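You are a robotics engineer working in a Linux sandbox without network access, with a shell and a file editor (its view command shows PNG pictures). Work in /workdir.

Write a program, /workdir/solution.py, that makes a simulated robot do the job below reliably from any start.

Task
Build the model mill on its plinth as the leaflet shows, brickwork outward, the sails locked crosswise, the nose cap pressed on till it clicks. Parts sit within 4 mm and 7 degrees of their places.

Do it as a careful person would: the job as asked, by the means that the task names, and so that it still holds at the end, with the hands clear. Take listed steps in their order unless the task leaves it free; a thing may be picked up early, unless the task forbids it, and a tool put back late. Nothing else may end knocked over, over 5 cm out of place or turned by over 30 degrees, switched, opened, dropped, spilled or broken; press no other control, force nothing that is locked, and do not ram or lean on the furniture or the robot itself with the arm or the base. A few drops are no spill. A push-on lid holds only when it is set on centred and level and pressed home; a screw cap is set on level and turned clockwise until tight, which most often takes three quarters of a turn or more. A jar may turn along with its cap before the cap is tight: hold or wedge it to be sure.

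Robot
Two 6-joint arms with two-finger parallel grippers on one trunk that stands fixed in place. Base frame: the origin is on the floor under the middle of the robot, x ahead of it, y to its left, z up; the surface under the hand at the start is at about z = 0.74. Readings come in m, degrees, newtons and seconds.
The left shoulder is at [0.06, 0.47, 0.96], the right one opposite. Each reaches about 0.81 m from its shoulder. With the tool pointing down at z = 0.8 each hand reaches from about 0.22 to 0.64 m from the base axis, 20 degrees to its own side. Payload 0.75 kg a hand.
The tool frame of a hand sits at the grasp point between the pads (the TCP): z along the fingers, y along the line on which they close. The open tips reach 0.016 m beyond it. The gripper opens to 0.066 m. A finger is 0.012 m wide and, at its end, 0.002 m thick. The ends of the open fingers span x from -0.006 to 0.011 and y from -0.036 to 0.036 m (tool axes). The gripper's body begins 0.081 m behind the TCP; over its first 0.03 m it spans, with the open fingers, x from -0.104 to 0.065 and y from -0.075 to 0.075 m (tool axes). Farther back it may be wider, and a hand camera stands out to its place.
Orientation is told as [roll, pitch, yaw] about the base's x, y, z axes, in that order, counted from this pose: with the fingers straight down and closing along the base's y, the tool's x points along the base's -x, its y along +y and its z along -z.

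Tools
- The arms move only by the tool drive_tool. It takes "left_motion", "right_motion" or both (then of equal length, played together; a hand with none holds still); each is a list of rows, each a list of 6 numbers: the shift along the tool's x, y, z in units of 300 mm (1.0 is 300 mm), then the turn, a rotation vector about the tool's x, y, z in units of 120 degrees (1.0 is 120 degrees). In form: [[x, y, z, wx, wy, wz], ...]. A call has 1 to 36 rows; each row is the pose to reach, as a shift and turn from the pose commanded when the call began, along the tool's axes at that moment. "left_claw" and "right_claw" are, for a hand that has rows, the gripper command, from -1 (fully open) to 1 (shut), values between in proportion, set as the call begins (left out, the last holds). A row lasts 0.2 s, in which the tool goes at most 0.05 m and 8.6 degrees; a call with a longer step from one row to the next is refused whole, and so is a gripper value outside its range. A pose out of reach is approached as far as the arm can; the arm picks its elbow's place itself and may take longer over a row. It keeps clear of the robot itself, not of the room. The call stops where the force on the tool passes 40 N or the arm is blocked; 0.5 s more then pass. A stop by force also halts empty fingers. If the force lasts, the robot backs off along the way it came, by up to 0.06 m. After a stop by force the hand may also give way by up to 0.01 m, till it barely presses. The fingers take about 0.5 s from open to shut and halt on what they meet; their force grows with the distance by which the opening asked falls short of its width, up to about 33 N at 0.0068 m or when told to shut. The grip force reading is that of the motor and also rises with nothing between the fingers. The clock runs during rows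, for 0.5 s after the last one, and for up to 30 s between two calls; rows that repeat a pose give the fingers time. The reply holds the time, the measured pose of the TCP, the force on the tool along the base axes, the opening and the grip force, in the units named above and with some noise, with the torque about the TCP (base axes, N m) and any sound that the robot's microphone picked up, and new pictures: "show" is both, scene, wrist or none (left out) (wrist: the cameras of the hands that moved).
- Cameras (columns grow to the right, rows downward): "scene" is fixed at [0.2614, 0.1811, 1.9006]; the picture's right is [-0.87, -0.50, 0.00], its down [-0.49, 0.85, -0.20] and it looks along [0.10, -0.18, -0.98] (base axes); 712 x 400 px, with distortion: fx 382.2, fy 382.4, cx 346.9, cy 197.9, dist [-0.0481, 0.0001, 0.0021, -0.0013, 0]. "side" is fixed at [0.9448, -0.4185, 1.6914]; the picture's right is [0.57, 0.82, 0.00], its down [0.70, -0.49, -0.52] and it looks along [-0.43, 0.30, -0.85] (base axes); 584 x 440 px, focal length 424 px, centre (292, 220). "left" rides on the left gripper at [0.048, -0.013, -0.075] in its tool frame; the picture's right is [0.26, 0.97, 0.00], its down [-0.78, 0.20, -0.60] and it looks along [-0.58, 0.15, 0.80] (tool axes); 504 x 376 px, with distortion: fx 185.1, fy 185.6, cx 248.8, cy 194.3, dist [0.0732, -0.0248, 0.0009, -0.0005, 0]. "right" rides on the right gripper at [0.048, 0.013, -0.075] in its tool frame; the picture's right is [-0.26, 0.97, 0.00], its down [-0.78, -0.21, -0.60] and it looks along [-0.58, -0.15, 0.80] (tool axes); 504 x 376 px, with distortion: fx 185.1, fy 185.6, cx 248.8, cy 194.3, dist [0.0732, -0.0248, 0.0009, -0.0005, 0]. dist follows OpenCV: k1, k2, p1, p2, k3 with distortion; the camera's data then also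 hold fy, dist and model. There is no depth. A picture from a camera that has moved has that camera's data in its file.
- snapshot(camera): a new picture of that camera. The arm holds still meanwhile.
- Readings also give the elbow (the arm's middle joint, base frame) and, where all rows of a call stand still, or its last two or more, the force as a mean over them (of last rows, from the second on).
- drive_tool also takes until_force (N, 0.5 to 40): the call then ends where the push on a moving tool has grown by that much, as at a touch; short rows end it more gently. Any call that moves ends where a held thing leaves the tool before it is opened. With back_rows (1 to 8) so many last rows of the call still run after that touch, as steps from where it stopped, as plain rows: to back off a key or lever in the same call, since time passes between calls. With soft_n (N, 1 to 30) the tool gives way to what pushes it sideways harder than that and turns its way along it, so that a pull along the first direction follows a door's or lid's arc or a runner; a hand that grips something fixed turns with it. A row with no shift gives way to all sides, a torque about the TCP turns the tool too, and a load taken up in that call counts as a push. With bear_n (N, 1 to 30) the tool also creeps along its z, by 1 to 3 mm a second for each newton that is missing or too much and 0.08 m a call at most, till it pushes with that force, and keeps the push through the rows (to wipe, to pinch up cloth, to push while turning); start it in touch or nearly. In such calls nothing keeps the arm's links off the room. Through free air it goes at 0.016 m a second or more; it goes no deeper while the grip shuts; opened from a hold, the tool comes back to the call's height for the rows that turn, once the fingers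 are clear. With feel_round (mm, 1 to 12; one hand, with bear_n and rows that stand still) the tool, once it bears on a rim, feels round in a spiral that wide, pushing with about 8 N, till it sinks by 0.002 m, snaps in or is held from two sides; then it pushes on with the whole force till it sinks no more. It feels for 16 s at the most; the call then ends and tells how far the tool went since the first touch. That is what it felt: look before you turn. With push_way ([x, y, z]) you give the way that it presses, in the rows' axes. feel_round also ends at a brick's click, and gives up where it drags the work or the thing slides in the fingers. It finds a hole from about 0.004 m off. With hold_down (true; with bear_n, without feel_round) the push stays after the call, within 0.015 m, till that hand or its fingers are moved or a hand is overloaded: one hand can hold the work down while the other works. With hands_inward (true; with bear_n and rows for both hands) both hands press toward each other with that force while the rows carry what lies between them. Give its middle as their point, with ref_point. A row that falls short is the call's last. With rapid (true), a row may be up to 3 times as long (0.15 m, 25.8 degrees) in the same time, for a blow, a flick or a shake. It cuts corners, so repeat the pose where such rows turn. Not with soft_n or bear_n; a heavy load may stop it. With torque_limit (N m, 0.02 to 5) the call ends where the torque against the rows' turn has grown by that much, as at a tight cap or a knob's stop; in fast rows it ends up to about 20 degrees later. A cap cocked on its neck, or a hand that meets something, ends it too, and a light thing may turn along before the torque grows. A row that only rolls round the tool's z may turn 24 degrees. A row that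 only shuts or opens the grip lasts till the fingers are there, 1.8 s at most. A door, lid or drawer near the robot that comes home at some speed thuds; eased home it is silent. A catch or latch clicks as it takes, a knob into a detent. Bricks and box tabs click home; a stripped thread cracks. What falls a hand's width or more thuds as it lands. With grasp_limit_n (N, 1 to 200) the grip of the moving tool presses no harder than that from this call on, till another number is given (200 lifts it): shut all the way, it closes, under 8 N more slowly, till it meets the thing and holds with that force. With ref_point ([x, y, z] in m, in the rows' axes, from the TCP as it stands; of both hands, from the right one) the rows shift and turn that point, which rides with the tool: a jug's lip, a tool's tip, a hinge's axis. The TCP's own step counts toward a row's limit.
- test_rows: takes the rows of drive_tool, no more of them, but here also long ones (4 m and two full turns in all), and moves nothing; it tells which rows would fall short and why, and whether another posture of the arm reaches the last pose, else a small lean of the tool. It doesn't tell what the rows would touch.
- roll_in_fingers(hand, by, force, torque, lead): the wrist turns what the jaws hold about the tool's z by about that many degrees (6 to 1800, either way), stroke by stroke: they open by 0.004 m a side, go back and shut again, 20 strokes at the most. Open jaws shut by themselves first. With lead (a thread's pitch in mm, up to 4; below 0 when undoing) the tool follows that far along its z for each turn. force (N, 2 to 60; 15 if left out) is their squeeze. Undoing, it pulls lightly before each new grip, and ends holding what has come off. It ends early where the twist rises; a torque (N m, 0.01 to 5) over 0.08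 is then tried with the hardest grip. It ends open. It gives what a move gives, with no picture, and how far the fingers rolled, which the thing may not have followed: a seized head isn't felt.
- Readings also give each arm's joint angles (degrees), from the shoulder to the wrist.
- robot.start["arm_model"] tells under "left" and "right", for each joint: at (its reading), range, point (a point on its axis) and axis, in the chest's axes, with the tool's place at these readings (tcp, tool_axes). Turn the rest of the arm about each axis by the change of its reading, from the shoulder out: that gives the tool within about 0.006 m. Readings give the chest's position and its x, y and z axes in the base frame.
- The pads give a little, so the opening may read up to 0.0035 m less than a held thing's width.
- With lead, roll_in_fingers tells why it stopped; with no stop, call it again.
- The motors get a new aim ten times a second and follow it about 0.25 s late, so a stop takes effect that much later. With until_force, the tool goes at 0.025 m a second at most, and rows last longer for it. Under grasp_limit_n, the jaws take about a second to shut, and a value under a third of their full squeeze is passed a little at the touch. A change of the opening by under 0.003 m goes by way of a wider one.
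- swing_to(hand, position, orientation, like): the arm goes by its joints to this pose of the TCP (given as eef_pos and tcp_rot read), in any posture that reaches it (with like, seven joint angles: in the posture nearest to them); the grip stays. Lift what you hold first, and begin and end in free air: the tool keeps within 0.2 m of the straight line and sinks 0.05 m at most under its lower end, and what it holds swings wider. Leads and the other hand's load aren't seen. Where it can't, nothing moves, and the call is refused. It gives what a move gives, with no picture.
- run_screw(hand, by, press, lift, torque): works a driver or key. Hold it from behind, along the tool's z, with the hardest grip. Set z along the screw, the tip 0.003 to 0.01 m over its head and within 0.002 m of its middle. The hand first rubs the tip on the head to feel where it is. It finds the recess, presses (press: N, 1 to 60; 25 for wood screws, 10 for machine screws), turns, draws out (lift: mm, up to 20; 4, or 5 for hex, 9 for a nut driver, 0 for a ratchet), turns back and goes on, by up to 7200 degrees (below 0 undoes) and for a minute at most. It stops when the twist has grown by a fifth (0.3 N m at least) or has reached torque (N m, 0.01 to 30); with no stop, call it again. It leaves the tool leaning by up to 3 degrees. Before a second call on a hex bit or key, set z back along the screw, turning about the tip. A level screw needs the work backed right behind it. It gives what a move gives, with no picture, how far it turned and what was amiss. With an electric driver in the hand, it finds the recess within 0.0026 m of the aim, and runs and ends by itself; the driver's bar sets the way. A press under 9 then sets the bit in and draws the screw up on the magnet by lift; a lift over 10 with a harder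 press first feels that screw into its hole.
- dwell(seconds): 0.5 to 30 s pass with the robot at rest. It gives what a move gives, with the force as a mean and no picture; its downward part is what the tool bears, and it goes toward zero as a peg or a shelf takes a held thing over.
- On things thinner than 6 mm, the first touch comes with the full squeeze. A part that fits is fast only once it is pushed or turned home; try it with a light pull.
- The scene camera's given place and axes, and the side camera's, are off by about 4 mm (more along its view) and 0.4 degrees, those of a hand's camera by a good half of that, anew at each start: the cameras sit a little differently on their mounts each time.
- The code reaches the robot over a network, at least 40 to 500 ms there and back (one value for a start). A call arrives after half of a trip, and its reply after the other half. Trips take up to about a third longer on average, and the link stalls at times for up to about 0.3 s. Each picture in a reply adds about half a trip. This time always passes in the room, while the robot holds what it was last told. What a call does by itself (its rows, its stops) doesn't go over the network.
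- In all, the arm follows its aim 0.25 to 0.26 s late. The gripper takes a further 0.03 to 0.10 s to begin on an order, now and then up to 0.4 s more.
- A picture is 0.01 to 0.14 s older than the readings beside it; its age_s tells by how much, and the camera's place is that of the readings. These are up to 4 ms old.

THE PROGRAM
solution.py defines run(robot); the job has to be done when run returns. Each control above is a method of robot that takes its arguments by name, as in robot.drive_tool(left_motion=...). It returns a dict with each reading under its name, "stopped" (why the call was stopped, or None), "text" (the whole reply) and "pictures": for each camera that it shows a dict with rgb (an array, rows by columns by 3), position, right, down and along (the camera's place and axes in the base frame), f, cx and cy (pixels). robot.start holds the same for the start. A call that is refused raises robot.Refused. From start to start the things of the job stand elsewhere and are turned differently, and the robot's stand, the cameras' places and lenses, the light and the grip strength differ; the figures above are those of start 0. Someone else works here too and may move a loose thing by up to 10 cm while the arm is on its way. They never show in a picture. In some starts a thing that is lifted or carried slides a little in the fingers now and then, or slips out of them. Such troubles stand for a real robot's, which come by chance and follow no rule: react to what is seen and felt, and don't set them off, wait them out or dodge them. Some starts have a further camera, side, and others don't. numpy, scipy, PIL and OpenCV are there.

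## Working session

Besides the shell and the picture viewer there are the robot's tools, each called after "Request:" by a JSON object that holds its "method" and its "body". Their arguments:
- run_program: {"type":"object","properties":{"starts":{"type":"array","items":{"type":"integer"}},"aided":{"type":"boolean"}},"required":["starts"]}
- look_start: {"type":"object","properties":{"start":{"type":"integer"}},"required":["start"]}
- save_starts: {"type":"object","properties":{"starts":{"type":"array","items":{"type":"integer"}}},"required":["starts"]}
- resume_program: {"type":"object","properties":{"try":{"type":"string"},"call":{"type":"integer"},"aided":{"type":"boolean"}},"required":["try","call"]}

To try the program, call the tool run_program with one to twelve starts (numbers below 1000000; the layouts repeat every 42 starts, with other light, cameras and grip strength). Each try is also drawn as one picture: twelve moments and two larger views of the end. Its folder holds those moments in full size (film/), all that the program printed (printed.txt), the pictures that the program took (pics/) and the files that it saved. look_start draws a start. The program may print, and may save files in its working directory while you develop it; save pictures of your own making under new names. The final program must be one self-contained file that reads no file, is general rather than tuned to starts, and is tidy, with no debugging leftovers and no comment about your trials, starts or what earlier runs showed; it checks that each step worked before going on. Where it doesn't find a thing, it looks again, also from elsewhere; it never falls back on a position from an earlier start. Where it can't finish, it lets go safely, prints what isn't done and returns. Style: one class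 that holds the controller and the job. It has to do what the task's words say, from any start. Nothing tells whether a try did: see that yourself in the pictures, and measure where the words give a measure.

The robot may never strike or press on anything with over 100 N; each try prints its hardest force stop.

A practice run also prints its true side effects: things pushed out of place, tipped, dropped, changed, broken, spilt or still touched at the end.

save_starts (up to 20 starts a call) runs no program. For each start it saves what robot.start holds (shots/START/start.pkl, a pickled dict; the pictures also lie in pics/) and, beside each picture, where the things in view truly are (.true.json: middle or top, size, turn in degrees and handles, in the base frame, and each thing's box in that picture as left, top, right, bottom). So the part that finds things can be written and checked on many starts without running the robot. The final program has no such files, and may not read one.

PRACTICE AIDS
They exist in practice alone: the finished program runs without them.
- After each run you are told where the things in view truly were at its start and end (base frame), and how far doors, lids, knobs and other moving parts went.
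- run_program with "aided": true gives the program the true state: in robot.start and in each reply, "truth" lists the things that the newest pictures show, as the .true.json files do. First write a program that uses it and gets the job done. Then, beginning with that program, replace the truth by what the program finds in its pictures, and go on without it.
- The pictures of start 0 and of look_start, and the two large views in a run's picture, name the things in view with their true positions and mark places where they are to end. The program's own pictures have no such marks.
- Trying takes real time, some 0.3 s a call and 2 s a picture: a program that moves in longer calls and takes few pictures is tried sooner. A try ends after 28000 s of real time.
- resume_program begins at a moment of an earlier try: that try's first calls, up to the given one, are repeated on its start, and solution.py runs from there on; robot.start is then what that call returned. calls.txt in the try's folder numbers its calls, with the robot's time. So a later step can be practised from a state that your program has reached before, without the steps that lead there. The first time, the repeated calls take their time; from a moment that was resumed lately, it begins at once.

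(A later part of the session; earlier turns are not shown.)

```bash
cd /workdir; cat src/c_pictures.py src/d_arm.py
```

```text
# ---------------------------------------------------------------- pictures

DIRECTIONS = 8
CONTRAST = np.array([[0.33, 0.34, 0.33], [0.8, -0.8, 0], [0.4, 0.4, -0.8]], np.float32)
TONES = np.array([[1 / 3, 1 / 3, 1 / 3], [1, -1, 0], [0.5, 0.5, -1]], np.float32)
SOFTNESS = np.array([0.2, 0.07, 0.07], np.float32)


def camera_pose(picture):
    return frames_of(np.array(picture["position"], float), np.array(picture["down"]), np.array(picture["along"], float))


def view_of(picture, mat_colour):
    """A picture with its lens, and room for what is worked out from it."""
    rgb = np.asarray(picture["rgb"], np.uint8)
    return Record(rgb=rgb, size=np.array(rgb.shape[1::-1]), distances=None, tints={},
                  mat_colour=mat_colour, focal=(picture["f"], picture.get("fy", picture["f"])),
                  centre=(picture["cx"], picture["cy"]), distortion=picture.get("dist", [0] * 5))


def project(view, points):
    """Pixels of points given in the camera's axes; those out of sight land far outside."""
    x, y = points[..., 0], points[..., 1]
    depth = np.maximum(points[..., 2], 0.2 * np.sqrt(x * x + y * y) + 1e-9)
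    x, y = x / depth, y / depth
    k1, k2, p1, p2, _ = view.distortion
    square = np.minimum(x * x + y * y, 3.2)
    gain = 1 + square * (k1 + k2 * square) + 2 * (p1 * y + p2 * x)
    pixels = np.empty(points.shape[:-1] + (2,), points.dtype)
    pixels[..., 0] = (x * gain + p2 * square) * view.focal[0] + view.centre[0]
    pixels[..., 1] = (y * gain + p1 * square) * view.focal[1] + view.centre[1]
    return pixels


def in_picture(view, pixels, border=3):
    return ((pixels > border) & (pixels < view.size - 1 - border)).all(-1)


def sample(image, pixels, method=cv2.INTER_LINEAR):
    grid = pixels.reshape(len(pixels), -1, 2).astype(np.float32)
    values = cv2.remap(image, grid, None, method, borderMode=cv2.BORDER_REPLICATE)
    return values.reshape(pixels.shape[:-1] + image.shape[2:])


def tint_of(view, colours):
    """How well (0 to 1) each pixel matches one of the named colours."""
    for name in set(colours) - set(view.tints):
        logs = np.log((np.arange(256)[:, None] + 8) / (view.mat_colour + 8)).astype(np.float32)
        tones = cv2.transform(cv2.LUT(view.rgb, logs[None]), TONES / SOFTNESS[:, None])
        low, high = np.array(COLOURS[name], np.float32).T / SOFTNESS
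        view.tints[name] = np.uint8(255 * np.exp(np.square(tones - np.clip(tones, low, high)) @ np.full(3, -0.5, np.float32)))
    return np.maximum.reduce([view.tints[name] for name in colours]) if colours else None


def in_sight(view, points, blockers):
    """Which points, in the camera's axes, are in the picture and behind neither a thing nor an arm."""
    seen = in_picture(view, project(view, points)) & (points[:, 2] > 0.01)
    blockers = [*view.fingers, *blockers]
    balls = np.array([*((*carry(at, other.centre), other.radius) for other, at in blockers), *view.arms])
    along = unit(points) @ balls[:, :3].T
    nearest = np.clip(along, 0, np.linalg.norm(points, axis=1, keepdims=True))
    crossed = np.sum(balls[:, :3] ** 2, 1) + nearest * (nearest - 2 * along) < balls[:, 3] ** 2
    seen &= ~crossed[:, len(blockers):].any(1)
    for (other, at), near in zip(blockers, crossed.T):
        doubt = seen & near
        if doubt.any():
            seen[doubt] = ~hides(other, at, np.zeros(3), points[doubt])
    return seen


def visible_edges(view, model, frame, blockers=(), most=200):
    """Points on the model's edges that the camera sees; poses are in the camera's axes."""
    sight = unit(inverse(frame)[:3, 3] - model.points)
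    first, second = np.sum(model.first * sight, 1), np.sum(model.second * sight, 1)
    outline = (first > 0) != (second > 0)
    facing = np.minimum(first, second)
    chosen = np.nonzero(outline | (model.kind == SHARP) & (facing > 0.1) | (model.kind == DRAWN) & (facing > 0.25))[0]
    points = carry(frame, model.points[chosen])
    pixels = project(view, points)
    stride = project(view, points + model.along[chosen] @ frame[:3, :3].T * model.step[chosen, None]) - pixels
    lengths = np.linalg.norm(stride, axis=1) * in_picture(view, pixels)
    gap = max(2.0, lengths.sum() / most)
    few = np.nonzero(np.diff(np.floor(np.r_[0, np.cumsum(lengths)] / gap)))[0]
    few = few[in_sight(view, points[few], [(model, frame), *blockers])]
    chosen, points, pixels = chosen[few], points[few], pixels[few]
    normals = unit(stride[few])[:, ::-1] * [1, -1]
    outward = (model.first[chosen] + model.second[chosen]) @ frame[:3, :3].T
    normals[np.sum((project(view, points + outward * 1e-4) - pixels) * normals, 1) < 0] *= -1
    crease = ~outline[chosen] & (model.kind[chosen] == SHARP)
    return Record(points=model.points[chosen], pixels=pixels, normals=normals, outline=outline[chosen], crease=crease,
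                  weight=np.where(crease, 0.4, 1), length=np.maximum(lengths[few], gap).sum())


def edge_rates(view, edges, frame):
    """Pixels by which each edge point moves along its normal for a twist of the model."""
    points = carry(frame, edges.points)
    pixels = project(view, points)
    slope = np.stack([np.sum((project(view, points + axis * 1e-6) - pixels) * edges.normals, 1) * 1e6
                      for axis in frame[:3, :3].T], 1)
    return np.c_[slope, np.cross(edges.points, slope)]


def find_edges(view, edges, reach, tint=None):
    """The three best steps in colour along each edge point's normal: offsets (pixels) and qualities."""
    offsets = np.arange(-2 * reach - 3, 2 * reach + 4) / 2
    across = edges.pixels[:, None] + offsets[:, None] * edges.normals[:, None]
    along = edges.normals[:, None, ::-1] * [1, -1]
    profile = np.mean([sample(view.rgb, across + along * side, cv2.INTER_CUBIC) for side in (-1, 0, 1)], 0) @ CONTRAST.T
    steps = np.linalg.norm(profile[:, 3:] + profile[:, 2:-1] - profile[:, 1:-2] - profile[:, :-3], axis=2) / 2
    before, here, after = steps[:, :-2], steps[:, 1:-1], steps[:, 2:]
    peak = (here > before) & (here >= after) & (here > 1.6)
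    where = offsets[2:-3] + 0.25 + 0.25 * (before - after) / np.minimum(before - 2 * here + after, -1e-6) * peak
    strength = here / (profile[:, 2:-3, 0] + 25)
    quality = peak * strength ** 2 / (strength ** 2 + np.where(edges.crease, 0.035, 0.06)[:, None] ** 2)
    if tint is not None:
        inside = sample(tint, edges.pixels[:, None] + (where[..., None] - 1.6) * edges.normals[:, None])
        quality = quality * np.where((edges.outline | edges.crease)[:, None], 0.12 + 0.88 * inside / 255, 1)
    best = np.argsort(-quality * np.exp(-0.5 * (where / reach) ** 2), axis=1)[:, :3]
    return np.take_along_axis(where, best, 1), np.take_along_axis(quality, best, 1)


def edge_distances(view):
    """For each direction and pixel, the distance in quarter pixels to the nearest edge that faces that way."""
    if view.distances is None:
        smooth = cv2.GaussianBlur(view.rgb @ CONTRAST.T, (0, 0), 0.6)
        dx, dy = (cv2.Scharr(smooth, -1, *order, scale=1 / 32) for order in ((1, 0), (0, 1)))
        xx, yy, xy = (dx * dx).sum(2), (dy * dy).sum(2), (dx * dy).sum(2)
        angle = 0.5 * np.arctan2(2 * xy, xx - yy)
        size = np.sqrt(xx + yy)
        thin = cv2.Canny(*[(20 * size * part(angle)).astype(np.int16) for part in (np.cos, np.sin)], 25, 40, L2gradient=True)
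        edge = (thin > 0) & (size > 0.024 * (smooth[..., 0] + 25))
        turns = angle * DIRECTIONS / np.pi
        facing = [np.abs((turns - k + DIRECTIONS / 2) % DIRECTIONS - DIRECTIONS / 2) < 0.95 for k in range(DIRECTIONS)]
        distances = [cv2.distanceTransform(np.uint8(~(edge & way)), cv2.DIST_L2, 3) for way in facing]
        view.distances = np.uint8(np.minimum(distances, 60) * 4)
    return view.distances


def look_up(view, maps, pixels, *layer):
    column, row = (np.minimum(np.maximum(pixels[..., k] + 0.5, 0), view.rgb.shape[1 - k] - 1).astype(np.int32) for k in (0, 1))
    return maps[(*layer, row, column)]


def edge_support(view, edges, pixels, tolerance, tint=None):
    """How well (0 to 1) the picture bears out each edge point if it lay at the given pixels."""
    direction = np.rint(np.arctan2(edges.normals[:, 1], edges.normals[:, 0]) * DIRECTIONS / np.pi).astype(int) % DIRECTIONS
    support = np.maximum(1 - look_up(view, edge_distances(view), pixels, direction) / (4.0 * tolerance), 0)
    if tint is not None:
        inside = look_up(view, tint, pixels - edges.normals * (1 + 0.25 * tolerance))
        support = support * np.where(edges.outline | edges.crease, 0.15 + 0.85 * inside / 255, 1)
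    return support


def rough_move(model, sights, edges, covariance, blur, random):
    """Samples moves of the model, ever closer to those that the pictures bear out."""
    best = np.zeros(6)
    for count, tolerance in zip((500, 200, 150, 150, 150), np.geomspace(np.clip(blur, 3, 9), 2.5, 5)):
        twists = random.multivariate_normal(best, covariance, count, check_valid="ignore")
        twists[0] = best
        moves = np.concatenate([rotation(twists[:, 3:]), twists[:, :3, None]], 2)
        scores = 0
        for (view, frame, _), seen in zip(sights, edges):
            pixels = project(view, carry(frame, carry_each(moves, seen.points)).astype(np.float32))
            scores = scores + edge_support(view, seen, pixels, tolerance, tint_of(view, model.colours)) @ seen.weight
        leaders = twists[np.argsort(-scores)[:20]]
        best, covariance = leaders[0], np.cov(leaders.T)
    return nudged(np.eye(4), best)


def align(model, sights, covariance, random):
    """Lays a model on its pictures. A sight is (view, the pose expected in the camera's axes, what may hide it).
    Gives the model's move, what the pictures tell about it, and the share of its edges that they bear out."""
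    def edges_after(move, most):
        return [visible_edges(view, model, frame @ move, blockers, most) for view, frame, blockers in sights]

    fit = Record(move=np.eye(4), information=np.zeros((6, 6)), score=0.0, length=0.0)
    edges = edges_after(fit.move, 220)
    if sum(len(seen.points) for seen in edges) < 10:
        return fit
    rates = np.vstack([edge_rates(view, seen, frame) for (view, frame, _), seen in zip(sights, edges)])
    blur = np.sqrt(np.mean(np.sum(rates @ covariance * rates, 1)))
    widths = (1.6, 1.0, 0.7, 0.7)
    if blur > 1.5:
        fit.move = rough_move(model, sights, edges_after(fit.move, 130), covariance * 1.5, blur, random)
        widths = (3.0, 2.2, 2.0) + widths
    prior = np.linalg.inv(covariance)
    for width in widths:
        if blur > 1.5 and width in (3.0, 1.6):
            edges = edges_after(fit.move, 220)
        information, pull, borne, total = np.zeros((6, 6)), np.zeros(6), 0.0, 1e-9
        for (view, frame, _), seen in zip(sights, edges):
            if len(seen.points):
                seen.pixels = project(view, carry(frame @ fit.move, seen.points))
                offsets, quality = find_edges(view, seen, int(2 * width + 2), tint_of(view, model.colours))
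                shares = quality * np.exp(-0.5 * (offsets / width) ** 2)
                borne, total = borne + shares.max(1) ** 0.7 @ seen.weight, total + seen.weight.sum()
                shares *= (seen.weight * min(1, 30 / len(shares)) / (shares.sum(1) + 0.15) / 0.6 ** 2)[:, None]
                rates = edge_rates(view, seen, frame @ fit.move)
                information += rates.T * shares.sum(1) @ rates
                pull += rates.T @ np.sum(shares * offsets, 1)
        step = np.linalg.solve(prior + information, pull - prior @ twist_between(np.eye(4), fit.move))
        fit = Record(move=nudged(fit.move, step), information=information, score=borne / total,
                     length=sum(seen.length for seen in edges))
    return fit


def paint_match(model, sights):
    """How well (0 to 1) the model's painted patches show their colours."""
    matches = []
    for points, normal, colours in model.patches:
        found = []
        for view, frame, blockers in sights:
            spots = carry(frame, points * MM)
            seen = in_sight(view, spots, blockers) & (unit(spots) @ frame[:3, :3] @ normal < -0.25)
            found += list(look_up(view, tint_of(view, colours), project(view, spots[seen])) / 255)
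        matches += [min(np.mean(found) / 0.5, 1)] if len(found) > 3 else []
    return min(matches, default=1.0)
# ---------------------------------------------------------------- arms

LINKS = np.array([[0, 0, 0], [0, 0, 0], [0.05955, 0, 0.3], [0, 0, 0.3], [0, 0, 0], [0, 0, 0.1998]])
JOINT_AXES = (2, 1, 1, 2, 1, 2)
LOWEST, HIGHEST = np.array([[-150, -80, 24, -166, 17, -166], [150, 65, 168, 166, 120, 166]]) * DEG
PINCH = np.array([3.5, 0, 13]) * MM
POINTING_DOWN = np.diag([-1.0, 1.0, -1.0])
WIDEST, EMPTY_GAP = 66 * MM, 0.7 * MM
DROOP = np.array([0, 0.165, 0.184, 0.7, 0.35, 4]) * DEG  # for each N m of the arm's own weight
GIVE = np.array([1.0, 0.2, 0.25, 0.7, 1.0, 4]) * DEG  # for each N m of a push
PLAY = spread(0.35, 0.08)
EFFORT = np.array([0.3, 0.3, 0.2, 0.25, 0.25, 0.25])
# Balls along the arm: shares of the shoulder's, elbow's and wrist's places, and radius.
LIMBS = np.array([[0, k / 5, 1 - k / 5, 0.05] for k in (1, 2, 3, 4)] + [[0, 1, 0, 0.07], [0.3, 0.7, 0, 0.06]])


def joint_frames(shoulder, joints):
    """The frames after each joint, the last being the tool's; joints may hold many postures."""
    frame, frames = pose(shoulder), []
    for link, axis, angle in zip(LINKS, JOINT_AXES, np.moveaxis(joints, -1, 0)):
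        a, b = (axis + 1) % 3, (axis + 2) % 3
        step = np.tile(pose(link), np.shape(angle) + (1, 1))
        step[..., a, a] = step[..., b, b] = np.cos(angle)
        step[..., b, a], step[..., a, b] = np.sin(angle), -np.sin(angle)
        frame = frame @ step
        frames.append(frame)
    return frames


def joints_for(shoulder, tools):
    """Joint angles for tool poses, elbow up; not a number where they are out of reach."""
    upper, lower, bend = np.linalg.norm(LINKS[2]), LINKS[3, 2], np.arctan2(LINKS[2, 0], LINKS[2, 2])
    x, y, z = np.moveaxis(tools[..., :3, 3] - LINKS[5, 2] * tools[..., :3, 2] - shoulder, -1, 0)
    reach, slope = np.sqrt(x * x + y * y + z * z), np.arctan2(np.hypot(x, y), z)
    with np.errstate(invalid="ignore"):
        first = slope - np.arccos((upper ** 2 + reach ** 2 - lower ** 2) / (2 * upper * reach)) - bend
        second = slope + np.arccos((lower ** 2 + reach ** 2 - upper ** 2) / (2 * lower * reach))
    outward = unit(np.stack([x, y, 0 * z], -1))
    forearm = frames_of(0 * outward, np.cross(Z, outward), outward * np.sin(second)[..., None] + Z * np.cos(second)[..., None])
    wrist = np.swapaxes(forearm[..., :3, :3], -1, -2) @ tools[..., :3, :3]
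    return np.stack([np.arctan2(y, x), first, second - first, np.arctan2(wrist[..., 1, 2], wrist[..., 0, 2]),
                     np.arccos(np.clip(wrist[..., 2, 2], -1, 1)), np.arctan2(wrist[..., 2, 1], -wrist[..., 2, 0])], -1)


def posture_cost(joints):
    """Nothing for an easy posture, more toward the ends of the joints' ranges, infinite beyond them."""
    room = np.minimum(joints - LOWEST, HIGHEST - joints)
    cost = (np.maximum(1 - room / (np.array([10, 8, 25, 15, 15, 15]) * DEG), 0) ** 2).sum(-1) * 2
    return np.where((room > 0).all(-1), cost, np.inf)


def tool_rates(frames):
    """The tool's twist, in its own axes, for a turn of each joint."""
    back = inverse(frames[-1])
    return np.stack([adjoint(back @ frame)[:, 3 + axis] for frame, axis in zip(frames, JOINT_AXES)], 1)


def weight_torques(frames):
    masses = ((1, 0.79, (0.01, 0, 0.2)), (2, 0.32, (0, 0, 0.1)), (3, 0.41, (0, 0, -0.05)),
              (4, 0.12, (0, 0, 0.047)), (5, 0.6, (-0.015, 0, -0.085)))
    torques = np.zeros(6)
    for link, mass, centre in masses:
        for joint in range(link + 1):
            lever, axis = carry(frames[link], np.array(centre)) - frames[joint][:3, 3], frames[joint][:3, JOINT_AXES[joint]]
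            torques[joint] += 9.81 * mass * (lever[0] * axis[1] - lever[1] * axis[0])
    return torques


def finger_outline(side, gap=0.0):
    """Solids and marks of one finger, in the tool's axes."""
    def inner(x, z):
        return x, side * (gap / MM / 2 - 0.2 + 7.3 * (14.7 - z) / 72), z

    def slab(*corners):
        return np.array([point for x, z, thick in corners for point in (inner(x, z), (x, side * (gap / MM / 2 + thick), z))])

    blade = slab((-1.1, 15.9, 1.4), (9, 15.9, 1.4), (20.2, -41.3, 27.1), (-19.9, -54.3, 21.9), (-27.5, -58.3, 21.9), (12, -58.3, 22))
    knuckle = slab(*[(18.9 + x, z - 49.8, 25.9) for x, z, _ in circle(17.6, 0)])
    carriage = slab(*[(x, z, 32) for x in (-18.3, 19.4) for z in (-58.3, -70.3)])
    window = np.array([inner(*at) for at in ((-16.7, -55.3), (2.8, -1.8), (11, -43), (20.2, -52.9), (19.1, -55.3))])
    return [blade, knuckle, carriage], [(window, -Y * side)]


def jaws_model():
    (solids, marks), (more_solids, more_marks) = (finger_outline(side, WIDEST) for side in (1, -1))
    return fixture(solids + more_solids, marks + more_marks, pitch=0.7)


def hand_balls():
    """Balls that wrap a shut hand with some room to spare, and the way each moves as the fingers open."""
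    balls = []
    for depth, side in itertools.product((1.2, 3.8, 7, 11, 16, 22, 29, 38, 49, 62), (-1, 1)):
        radius = 0.9 + 0.16 * depth
        for x in np.linspace(radius - 1.1 - 0.34 * depth, 9 - radius + 0.26 * depth, 4 if depth < 20 else 3):
            balls.append((x, side * (0.1 * depth + radius), 16 - depth, radius + 0.8 + 0.08 * depth, side / 2 / MM))
    balls += [(0, y, -89, 33, 0) for y in (-58, -29, 0, 29, 58)]
    balls += [(42, -8, -86, 33, 0), (42, 8, -86, 33, 0), (-90, 0, -122, 42, 0), (-55, 0, -122, 40, 0)]
    balls += [(0, 0, -125, 50, 0), (-5, 0, -165, 50, 0), (-5, 0, -200, 54, 0)]
    balls = np.array(balls) * MM
    return balls[:, :4], np.outer(balls[:, 4], [0, 1, 0, 0])


SHUT_HAND, HAND_OPENING = hand_balls()


def hand_at(tools, gap, load=np.zeros((0, 4))):
    """The balls of a hand and of what it holds, for one or many tool poses and openings."""
    balls = np.vstack([SHUT_HAND, load]) + np.multiply.outer(gap, np.vstack([HAND_OPENING, 0 * load]))
    centres = carry_each(tools, balls[..., :3])
    return np.concatenate([centres, np.broadcast_to(balls[..., 3:], centres.shape[:-1] + (1,))], -1)


def least_gap(balls, others):
    """The least distance between each set of balls and one other set."""
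    centres, points = balls[..., :3].astype(np.float32), others[:, :3].astype(np.float32)
    squares = (centres ** 2).sum(-1)[..., None] - 2 * centres @ points.T + (points ** 2).sum(-1)
    return ((np.sqrt(np.maximum(squares, 0)) - others[:, 3].astype(np.float32)).min(-1) - balls[..., 3]).min(-1)
```

```bash
cd /workdir; cat src/e_estimate.py src/f_motion.py
```

```text
# ---------------------------------------------------------------- the controller and the job

SURE, DOUBTFUL = 0.5, 0.3  # shares of a thing's edges that a picture has to bear out


class Trouble(Exception):
    """A step did not work."""


class MillBuilder:
    """Keeps one joint estimate of the arms, cameras and parts, and builds the mill step by step."""

    def __init__(self, robot):
        self.robot = robot
        self.random = np.random.default_rng(0)
        self.unknowns, self.covariance = [], np.zeros((0, 0))
        self.fingers = [fixture(*finger_outline(side)) for side in (1, -1)]
        self.cameras = [self.new_camera(name, camera_pose(picture), spread(8, 0.5))
                        for name, picture in robot.start["pictures"].items() if name not in ("left", "right")]
        self.arms = [self.new_arm("left", 1), self.new_arm("right", -1)]
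        self.steps = [Record(name=name, model=model, base=base, seat=seat, holders=holders)
                      for name, model, base, seat, holders in kit()]
        self.mat, self.plinth = self.new_thing("mat", mat_model()), self.new_thing("plinth", plinth_model())
        self.leaflet, self.jaws = self.new_thing("leaflet", leaflet_model()), self.new_thing("jaws", jaws_model())
        self.parts = [self.new_thing(step.name, step.model, step.holders) for step in self.steps]
        self.built = {"plinth": self.plinth}
        self.room = []
        self.note(robot.start)

    # ------------------------------------------------------------ the estimate

    def unknown(self, value, deviations, **more):
        """Adds six numbers to the estimate: a vector, or the twist of a pose."""
        count = len(self.covariance)
        self.covariance = np.pad(self.covariance, (0, 6))
        self.covariance[count:, count:] = np.diag(np.square(deviations))
        self.unknowns.append(Record(value=value, rows=slice(count, count + 6), **more))
        return self.unknowns[-1]

    def new_camera(self, name, frame, deviations, holder=None):
        return self.unknown(frame, deviations, name=name, holder=holder, mat_colour=np.array([84.0, 90.0, 92.0]))

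    def new_thing(self, name, model, holders=()):
        return self.unknown(np.eye(4), spread(0, 0), name=name, model=model, holders=holders, holder=None,
                            known=False, doubts=0, false_spots=[])

    def new_arm(self, name, side):
        shoulder = np.array([0.06, 0.47 * side, 0.96])
        arm = Record(name=name, side=side, shoulder=shoulder, joints=np.zeros(6), bias=np.zeros(6), load=None, lost_aim=True,
                   commanded=self.read_pose(name, self.robot.start), home=np.array([-25 * side, -35, 130, 0, 75, 0]) * DEG,
                   base=self.unknown(pose(shoulder), spread(np.array([10, 10, 6]), 0.6)),
                   offsets=self.unknown(np.zeros(6), np.array([0.7, 0.6, 0.8, 2, 1.5, 3.5]) * DEG),
                   flex=self.unknown(np.zeros(6), np.array([0, 0.1, 0.15, 0.5, 0.5, 0]) * DEG),
                   play=self.unknown(np.zeros(6), PLAY))
        arm.lens = inverse(arm.commanded) @ camera_pose(self.robot.start["pictures"][name])
        arm.camera = self.new_camera(name, arm.lens, spread(np.array([1.4, 1.4, 2.8]), 0.3), arm)
        return arm

    @staticmethod
    def read_pose(name, reply):
        turn = Rotation.from_euler("xyz", reply[f"{name}_tcp_rot"], degrees=True).as_matrix()
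        return pose(reply[f"{name}_eef_pos"], turn @ POINTING_DOWN)

    def note(self, reply):
        for arm in self.arms:
            arm.gap = reply[f"{arm.name}_finger_gap"]
            self.note_pose(arm, self.read_pose(arm.name, reply))

    def note_pose(self, arm, reading):
        """Takes a new reading; the play in the joints changes the more, the farther they have turned."""
        joints = joints_for(arm.shoulder, reading)
        keep = 0.98 * np.exp(-np.abs(joints - arm.joints).max() / (10 * DEG))
        arm.reading, arm.joints, arm.torques = reading, joints, weight_torques(joint_frames(arm.shoulder, joints))
        arm.play.value = arm.play.value * keep
        self.covariance[arm.play.rows] *= keep
        self.covariance[:, arm.play.rows] *= keep
        self.loosen(arm.play, PLAY * np.sqrt(1 - keep ** 2))
        self.loosen(arm.offsets, np.array([0.02, 0.02, 0.03, 0.06, 0.06, 0.08]) * DEG * (1 - keep))
        self.loosen(arm.base, spread(0.2, 0.01) * (1 - keep))
        self.update_tool(arm)

    def update_tool(self, arm):
        arm.error = arm.offsets.value + arm.flex.value * arm.torques
        frames = joint_frames(0, arm.joints + arm.error)
        arm.tool = nudged(arm.base.value @ frames[-1], arm.play.value)
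        arm.rates = np.zeros((6, len(self.covariance)))
        arm.rates[:, arm.offsets.rows] = tool_rates(frames)
        arm.rates[:, arm.flex.rows] = tool_rates(frames) * arm.torques
        arm.rates[:, arm.base.rows] = adjoint(inverse(frames[-1]))
        arm.rates[:, arm.play.rows] = np.eye(6)

    @staticmethod
    def where(item):
        return item.holder.tool @ item.value if item.holder else item.value

    def middle(self, thing):
        return carry(self.where(thing), thing.model.centre)

    def rates(self, item):
        """The item's twist in the room for a change of each estimated number."""
        rates = adjoint(inverse(item.value)) @ item.holder.rates if item.holder else np.zeros((6, len(self.covariance)))
        rates[:, item.rows] += np.eye(6)
        return rates

    def loosen(self, item, deviations, about=np.eye(4)):
        """Admits that the item may have shifted along, and turned about, the axes of a frame given in its own."""
        factor = adjoint(about) * deviations
        self.covariance[item.rows, item.rows] += factor @ factor.T

    def redefine(self, thing, value, rates):
        thing.value = value
        self.covariance[thing.rows] = rates @ self.covariance
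        self.covariance[:, thing.rows] = self.covariance @ rates.T

    def put(self, thing, frame, deviations):
        """Starts the estimate of a thing afresh."""
        thing.holder, thing.known, thing.doubts = None, True, 0
        self.redefine(thing, frame, 0 * self.rates(thing))
        self.loosen(thing, deviations, pose(thing.model.centre))

    def hand_to(self, thing, arm):
        """From now on the thing goes with that hand, or with none."""
        frame, rates = self.where(thing), self.rates(thing)
        if arm:
            frame = inverse(arm.tool) @ frame
            rates -= adjoint(inverse(frame)) @ arm.rates
            arm.load = thing
        if thing.holder:
            thing.holder.load = None
        thing.holder = arm
        self.redefine(thing, frame, rates)

    def things(self):
        return [thing for thing in (self.plinth, self.mat, self.leaflet, *self.parts) if thing.known]

    def other(self, arm):
        return self.arms[arm is self.arms[0]]

    # ------------------------------------------------------------ looking

    def snapshot(self, camera):
        picture = self.robot.snapshot(camera=camera.name)["pictures"][camera.name]
        if camera.holder:
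            self.note_pose(camera.holder, camera_pose(picture) @ inverse(camera.holder.lens))
        view = view_of(picture, camera.mat_colour)
        view.camera, view.pose, view.scores = camera, self.where(camera), {}
        view.reading = camera.holder and camera.holder.reading
        back = inverse(view.pose)
        view.fingers = [(finger, back @ arm.tool @ pose(Y * side * arm.gap / 2))
                        for arm in self.arms for finger, side in zip(self.fingers, (1, -1))]
        balls = np.vstack([self.arm_balls(arm, arm.joints, arm.gap) for arm in self.arms if arm is not camera.holder])
        view.arms = np.c_[carry(back, balls[:, :3]), balls[:, 3] - 4 * MM][balls[:, 3] > 30 * MM]
        if self.mat.known:
            spots = carry(back @ self.mat.value, np.c_[self.random.uniform(-MAT_HALF, MAT_HALF, (300, 2)), np.zeros(300)])
            spots = spots[in_sight(view, spots, self.blockers(view, self.mat))]
            if len(spots) > 40:
                view.mat_colour = camera.mat_colour = np.median(look_up(view, view.rgb, project(view, spots)), 0)
        return view

    def blockers(self, view, but):
        back = inverse(view.pose)
        return [(thing.model, back @ self.where(thing)) for thing in self.things() if thing is not but]

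    def sight(self, view, frame, thing):
        """The view, the pose in its camera's axes, and the things that may stand in the way."""
        frame, blockers = inverse(view.pose) @ frame, self.blockers(view, thing)
        centre = carry(frame, thing.model.centre)
        others = np.array([carry(at, other.centre) for other, at in blockers]).reshape(-1, 3)
        aside = np.linalg.norm(others - np.outer(np.clip(others @ centre / (centre @ centre), 0, 1), centre), axis=1)
        return view, frame, [pair for pair, gap in zip(blockers, aside) if gap < pair[0].radius + 1.3 * thing.model.radius]

    def track(self, view, thing, slack=None, needed=SURE):
        """Corrects the estimate by what the picture shows of one thing, if it bears the thing out."""
        sight = self.sight(view, self.where(thing), thing)
        rates = self.rates(thing) - adjoint(inverse(sight[1])) @ self.rates(view.camera)
        extra = adjoint(pose(thing.model.centre)) * (spread(0.05, 0.05) if slack is None else slack)
        expected = rates @ self.covariance @ rates.T + extra @ extra.T
        fit = align(thing.model, [sight], expected, self.random)
        if fit.score > needed:
            if thing is not self.mat:
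                self.covariance[thing.rows, thing.rows] += extra @ extra.T
            gain = self.covariance @ rates.T @ np.linalg.inv(expected)
            change = gain @ twist_between(np.eye(4), fit.move)
            self.covariance -= gain @ (expected - np.linalg.inv(np.linalg.inv(expected) + fit.information)) @ gain.T
            self.covariance = (self.covariance + self.covariance.T) / 2
            for item in self.unknowns:
                item.value = nudged(item.value, change[item.rows]) if item.value.ndim == 2 else item.value + change[item.rows]
            for arm in self.arms:
                self.update_tool(arm)
            view.pose = self.where(view.camera)
        return fit

    def look(self, camera, *focus):
        return self.study(self.snapshot(camera), *focus)

    def study(self, view, *focus, most=6):
        """Tracks the things in focus, and the largest of the others."""
        def prominence(thing):
            corners = carry(inverse(view.pose) @ self.where(thing), thing.model.skin)
            return thing.model.radius * view.focal[0] * np.mean(in_picture(view, project(view, corners)) / np.linalg.norm(corners, axis=1))

        sizes = {thing: prominence(thing) for thing in self.things() if thing not in (self.leaflet, *focus) and not thing.holder}
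        others = sorted((thing for thing in sizes if sizes[thing] > 3), key=lambda thing: -sizes[thing] * (1 + 9 * (thing is self.plinth)))[:most]
        for thing in others + list(focus):
            fit = self.track(view, thing)
            for slack in (spread(2, 5), spread(6, 15)) if thing in focus else ():
                if fit.score < SURE + 0.08 and fit.length > 50:
                    fit = max(fit, self.track(view, thing, slack, max(SURE, fit.score + 0.1)), key=lambda fit: fit.score)
            if fit.score > SURE:
                thing.doubts = 0
            elif fit.score < DOUBTFUL and fit.length > 50:
                thing.doubts += 1
            if fit.length > 30:
                view.scores[thing] = fit.score
        return view

    def study_again(self, views):
        """Goes over earlier pictures with what has become known since."""
        for view in views:
            arm = view.camera.holder
            if arm:
                reading = arm.reading
                self.note_pose(arm, view.reading)
            view.pose = self.where(view.camera)
            self.study(view, most=9)
            if arm:
                self.note_pose(arm, reading)

    def calibrate_camera(self, arm):
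        """Finds how the camera sits on the hand from the open fingers in its picture."""
        view = self.snapshot(arm.camera)
        view.fingers = []
        self.put(self.jaws, np.eye(4), spread(0, 0))
        self.loosen(self.jaws, spread(0.15, 0.5), pose(PINCH))
        self.jaws.holder = arm
        return self.track(view, self.jaws, needed=DOUBTFUL).score > DOUBTFUL
    # ------------------------------------------------------------ moving

    @staticmethod
    def postures(arm, tools):
        """The joint readings at which the tool truly has these poses."""
        return joints_for(0, inverse(arm.base.value) @ tools @ nudged(np.eye(4), -arm.play.value)) - arm.error

    @staticmethod
    def arm_balls(arm, joints, gap, load=np.zeros((0, 4))):
        frames = [arm.base.value @ frame for frame in joint_frames(0, joints + arm.error)]
        joined = np.stack([frames[k][..., :3, 3] for k in (0, 2, 3)], -2)
        centres = LIMBS[:, :3] @ joined
        limbs = np.concatenate([centres, np.broadcast_to(LIMBS[:, 3:], centres.shape[:-1] + (1,))], -1)
        return np.concatenate([hand_at(frames[-1], gap, load), limbs], -2)

    @staticmethod
    def load_balls(arm):
        skin = carry(arm.load.value, arm.load.model.skin) if arm.load else np.zeros((0, 3))
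        return np.c_[skin, np.full(len(skin), 2 * MM)]

    def clearance(self, balls, ignoring=(), enough=15 * MM, furniture=True):
        """For each set of balls, the room left to the things and the furniture."""
        flat = balls.reshape(-1, 4)
        gaps = np.full(len(flat), enough)
        low, high = (flat[:, :3] - flat[:, 3:]).min(0), (flat[:, :3] + flat[:, 3:]).max(0)
        for model, frame in self.room * furniture + [(thing.model, self.where(thing)) for thing in self.things() if thing not in ignoring]:
            centre = carry(frame, model.centre)
            if np.linalg.norm(centre - np.clip(centre, low, high)) < model.radius + enough:
                gaps = np.minimum(gaps, gaps_to(model, frame, flat, enough))
        return gaps.reshape(balls.shape[:-1]).min(-1)

    def arm_clearance(self, arm, postures, enough=15 * MM):
        """The room that the arm has in these postures, with what it holds and with the other arm where it is."""
        other = self.other(arm)
        balls = self.arm_balls(arm, postures, arm.gap, self.load_balls(arm))
        return np.minimum(self.clearance(balls, [arm.load], enough), least_gap(balls, self.arm_balls(other, other.joints, other.gap)))

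    def send(self, arm, aims, **options):
        """Plays commanded poses as rows; gives the last reply."""
        poses = [arm.commanded]
        for aim in aims:
            start, (distance, angle) = poses[-1], apart(poses[-1], aim)
            count = int(max(distance / 0.048, angle / (8.3 * DEG))) + 1
            poses += [nudged(start, twist_between(start, aim) * (k + 1) / count) for k in range(count)]
        poses = poses[1:]
        while poses:
            rows = [twist_between(arm.commanded, aim) / spread(300, 120) for aim in poses[:36]]
            rows = list(itertools.takewhile(lambda row: np.abs(row).max() < 1, rows))
            reply = self.robot.drive_tool(**{f"{arm.name}_motion": np.array(rows).tolist()}, **options)
            arm.commanded, poses = poses[len(rows) - 1], poses[len(rows):]
            self.note(reply)
            if reply["stopped"]:
                arm.commanded, arm.lost_aim = arm.reading, True
            self.check_hold(arm)
            if reply["stopped"]:
                raise Trouble(f"the {arm.name} arm was stopped: {reply['stopped']}")
        return reply

    def check_hold(self, arm):
        thing = arm.load
        if thing and arm.gap < EMPTY_GAP:
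            self.hand_to(thing, None)
            thing.known = False
            raise Trouble(f"the {thing.name} left the {arm.name} hand")

    @staticmethod
    def aim_for(arm, posture, way=0, force=np.zeros(3)):
        """The pose to command for a posture: it makes up for the droop, leads each joint by its friction
        the way it is to turn, and adds what presses the tool with the given force."""
        frames = joint_frames(arm.shoulder, posture)
        torques = weight_torques(frames)
        friction = np.array([0.25, 0.22 + 0.077 * abs(torques[1]), 0.48, 0.15, 0.15, 0.3]) * DEG
        pressing = GIVE * (force @ frames[-1][:3, :3] @ tool_rates(frames)[:3])
        return joint_frames(arm.shoulder, posture - DROOP * torques + friction * way + pressing + arm.bias)[-1]

    def follow(self, arm, postures, **options):
        """Goes through the postures and comes to rest in the last."""
        if not np.isfinite(postures).all():
            raise Trouble(f"the {arm.name} arm does not reach that far")
        ways = np.clip(np.diff(postures, axis=0, prepend=[arm.joints]) / (0.04 * DEG), -1, 1)
        aims = [self.aim_for(arm, posture, way) for posture, way in zip(postures, ways)]
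        return self.send(arm, aims + [aims[-1], self.aim_for(arm, postures[-1])], **options)

    def glide(self, arm, goal, step=15 * MM, **options):
        """Moves the tool in a straight line."""
        (distance, angle), twist = apart(arm.tool, goal), twist_between(arm.tool, goal)
        count = int(max(distance / step, angle / (5 * DEG))) + 1
        return self.follow(arm, self.postures(arm, np.array([nudged(arm.tool, twist * (k + 1) / count) for k in range(count)])), **options)

    def settle(self, arm, goal, within=0.8 * MM, tries=4):
        """Brings the tool to a pose through free air, learning by how much each joint misses its aim."""
        for _ in range(tries):
            distance, angle = apart(arm.tool @ pose(PINCH), goal @ pose(PINCH))
            if distance < within and angle < within / 0.06:
                break
            self.glide(arm, goal)
            arm.bias = np.clip(arm.bias + 0.3 * (self.postures(arm, goal) - arm.joints), -1.5 * DEG, 1.5 * DEG)

    def regain_aim(self, arm):
        """Rows count from the commanded pose, which a stop leaves unsure; a swing to the spot sets it anew."""
        aim = self.aim_for(arm, arm.joints)
        turn = Rotation.from_matrix(aim[:3, :3] @ POINTING_DOWN).as_euler("xyz", degrees=True)
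        try:
            self.note(self.robot.swing_to(hand=arm.name, position=aim[:3, 3].tolist(), orientation=turn.tolist()))
            arm.commanded, arm.lost_aim = aim, False
        except self.robot.Refused:
            arm.lost_aim = True

    def set_gap(self, arm, gap):
        self.send(arm, [arm.commanded], **{f"{arm.name}_claw": float(np.clip(1 - 2 * gap / WIDEST, -1, 1))})

    @staticmethod
    def path_through(corners, step, turn):
        """Postures along straight lines between postures, so close that the tool shifts and turns by no more than given."""
        path = []
        for start, end in zip(corners, corners[1:]):
            tools = joint_frames(0, np.linspace(start, end, 5))[-1]
            count = int(4 * np.max([np.divide(apart(a, b), (step, turn)) for a, b in zip(tools, tools[1:])])) + 1
            path += list(np.linspace(start, end, max(count, int(np.abs(end - start).max() / (2 * turn)) + 1) + 1)[1:])

    def is_free(self, arm, corners):
        """Whether a path keeps clear of everything; near its ends it may be as close as the ends are."""
        path = np.vstack([corners[0], self.path_through(corners, 8 * MM, 4 * DEG)])
        gaps = self.arm_clearance(arm, path)
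        places = joint_frames(0, path)[-1][:, :3, 3]
        ramps = [gaps[end] + 0.15 * np.linalg.norm(places - places[end], axis=1) for end in (0, -1)]
        return (gaps > np.minimum(np.minimum(*ramps), 14 * MM) - 2 * MM).all()

    def route(self, arm, goal):
        """Corners of a free path to a posture, or None."""
        start, raised = arm.joints, -np.eye(6)[1] * DEG
        ways = [[]] + [[start + raised * a, goal + raised * b] for a, b in ((4, 4), (12, 4), (4, 12), (12, 12), (25, 8), (8, 25), (25, 25))]
        ways += [[start + raised * a, np.r_[arm.home[:3], (start + goal)[3:] / 2], goal + raised * a] for a in (0, 8, 20)]
        for scale in np.linspace(4, 30, 60) * DEG:
            ways.append([end + self.random.normal(0, scale, 6) * [0.5, 0.5, 1, 0.5, 1, 0.5] + raised / DEG * scale for end in (start, goal)])
        for way in ways:
            corners = [start, *(np.clip(via, LOWEST, HIGHEST) for via in way), goal]
            if self.is_free(arm, corners):
                return corners
        return None

    def travel(self, arm, goal):
        corners = self.route(arm, goal)
        if corners is None:
            raise Trouble(f"the {arm.name} arm has no free way")
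        path = np.vstack([arm.joints, self.path_through(corners, 28 * MM if arm.load else 38 * MM, 7 * DEG)])
        self.follow(arm, np.vstack([path[:2].mean(0), path[1:-1], 0.3 * path[-2] + 0.7 * goal, goal]))
        arm.bias = arm.bias * 0.6
        if arm.load:
            self.loosen(arm.load, spread(np.array([0.6, 0.1, 0.6]), np.array([0.4, 1.5, 0.4])), inverse(arm.load.value) @ pose(PINCH))
        if arm.lost_aim and self.arm_clearance(arm, arm.joints) > 10 * MM:
            self.regain_aim(arm)

    def go_home(self, arm):
        if np.abs(arm.joints - arm.home)[:3].max() > 5 * DEG:
            self.travel(arm, np.r_[arm.home[:5], np.clip(arm.joints[5], -1.5, 1.5)])

    def face(self, arm, point, distances, dislike, clear_of=None):
        """Points the hand's camera at a point; `dislike` prices the directions from there to the camera."""
        slopes, bearings, rolls, distances = (grid.ravel()[:, None] for grid in np.meshgrid(
            np.arange(5, 90, 16) * DEG, np.arange(0, 360, 20) * DEG, np.arange(0, 360, 45) * DEG, distances))
        level = np.cos(bearings) * X + np.sin(bearings) * Y
        back, across = np.cos(slopes) * level + np.sin(slopes) * Z, np.cross(Z, level)
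        tools = frames_of(point + back * distances, across * np.cos(rolls) + np.cross(back, across) * np.sin(rolls), -back)
        tools = shifted(tools, tools[:, :3, 0] * (0.25 * distances - 25 * MM))
        postures, eyes = self.postures(arm, tools), (tools @ arm.camera.value)[:, :3, 3]
        costs = posture_cost(postures) + np.abs(postures - arm.joints) @ EFFORT + dislike(unit(eyes - point)) + 15 * distances[:, 0]
        order = np.argsort(costs)[:np.isfinite(costs).sum()]
        for batch in np.array_split(order, len(order) // 60 + 1)[:12] if len(order) else ():
            fine = self.arm_clearance(arm, postures[batch]) > 12 * MM
            if clear_of is not None:
                fine &= least_gap(self.arm_balls(arm, postures[batch], arm.gap), clear_of) > 20 * MM
            for k in batch[fine][:8]:
                near = [point + unit(eyes[k] - point) * 25 * MM]
                hidden = any(hides(thing.model, thing.value, eyes[k], np.array(near))[0] for thing in self.things() if not thing.holder)
                if not hidden and self.route(arm, postures[k]):
                    self.travel(arm, postures[k])
                    return True
        return False
```

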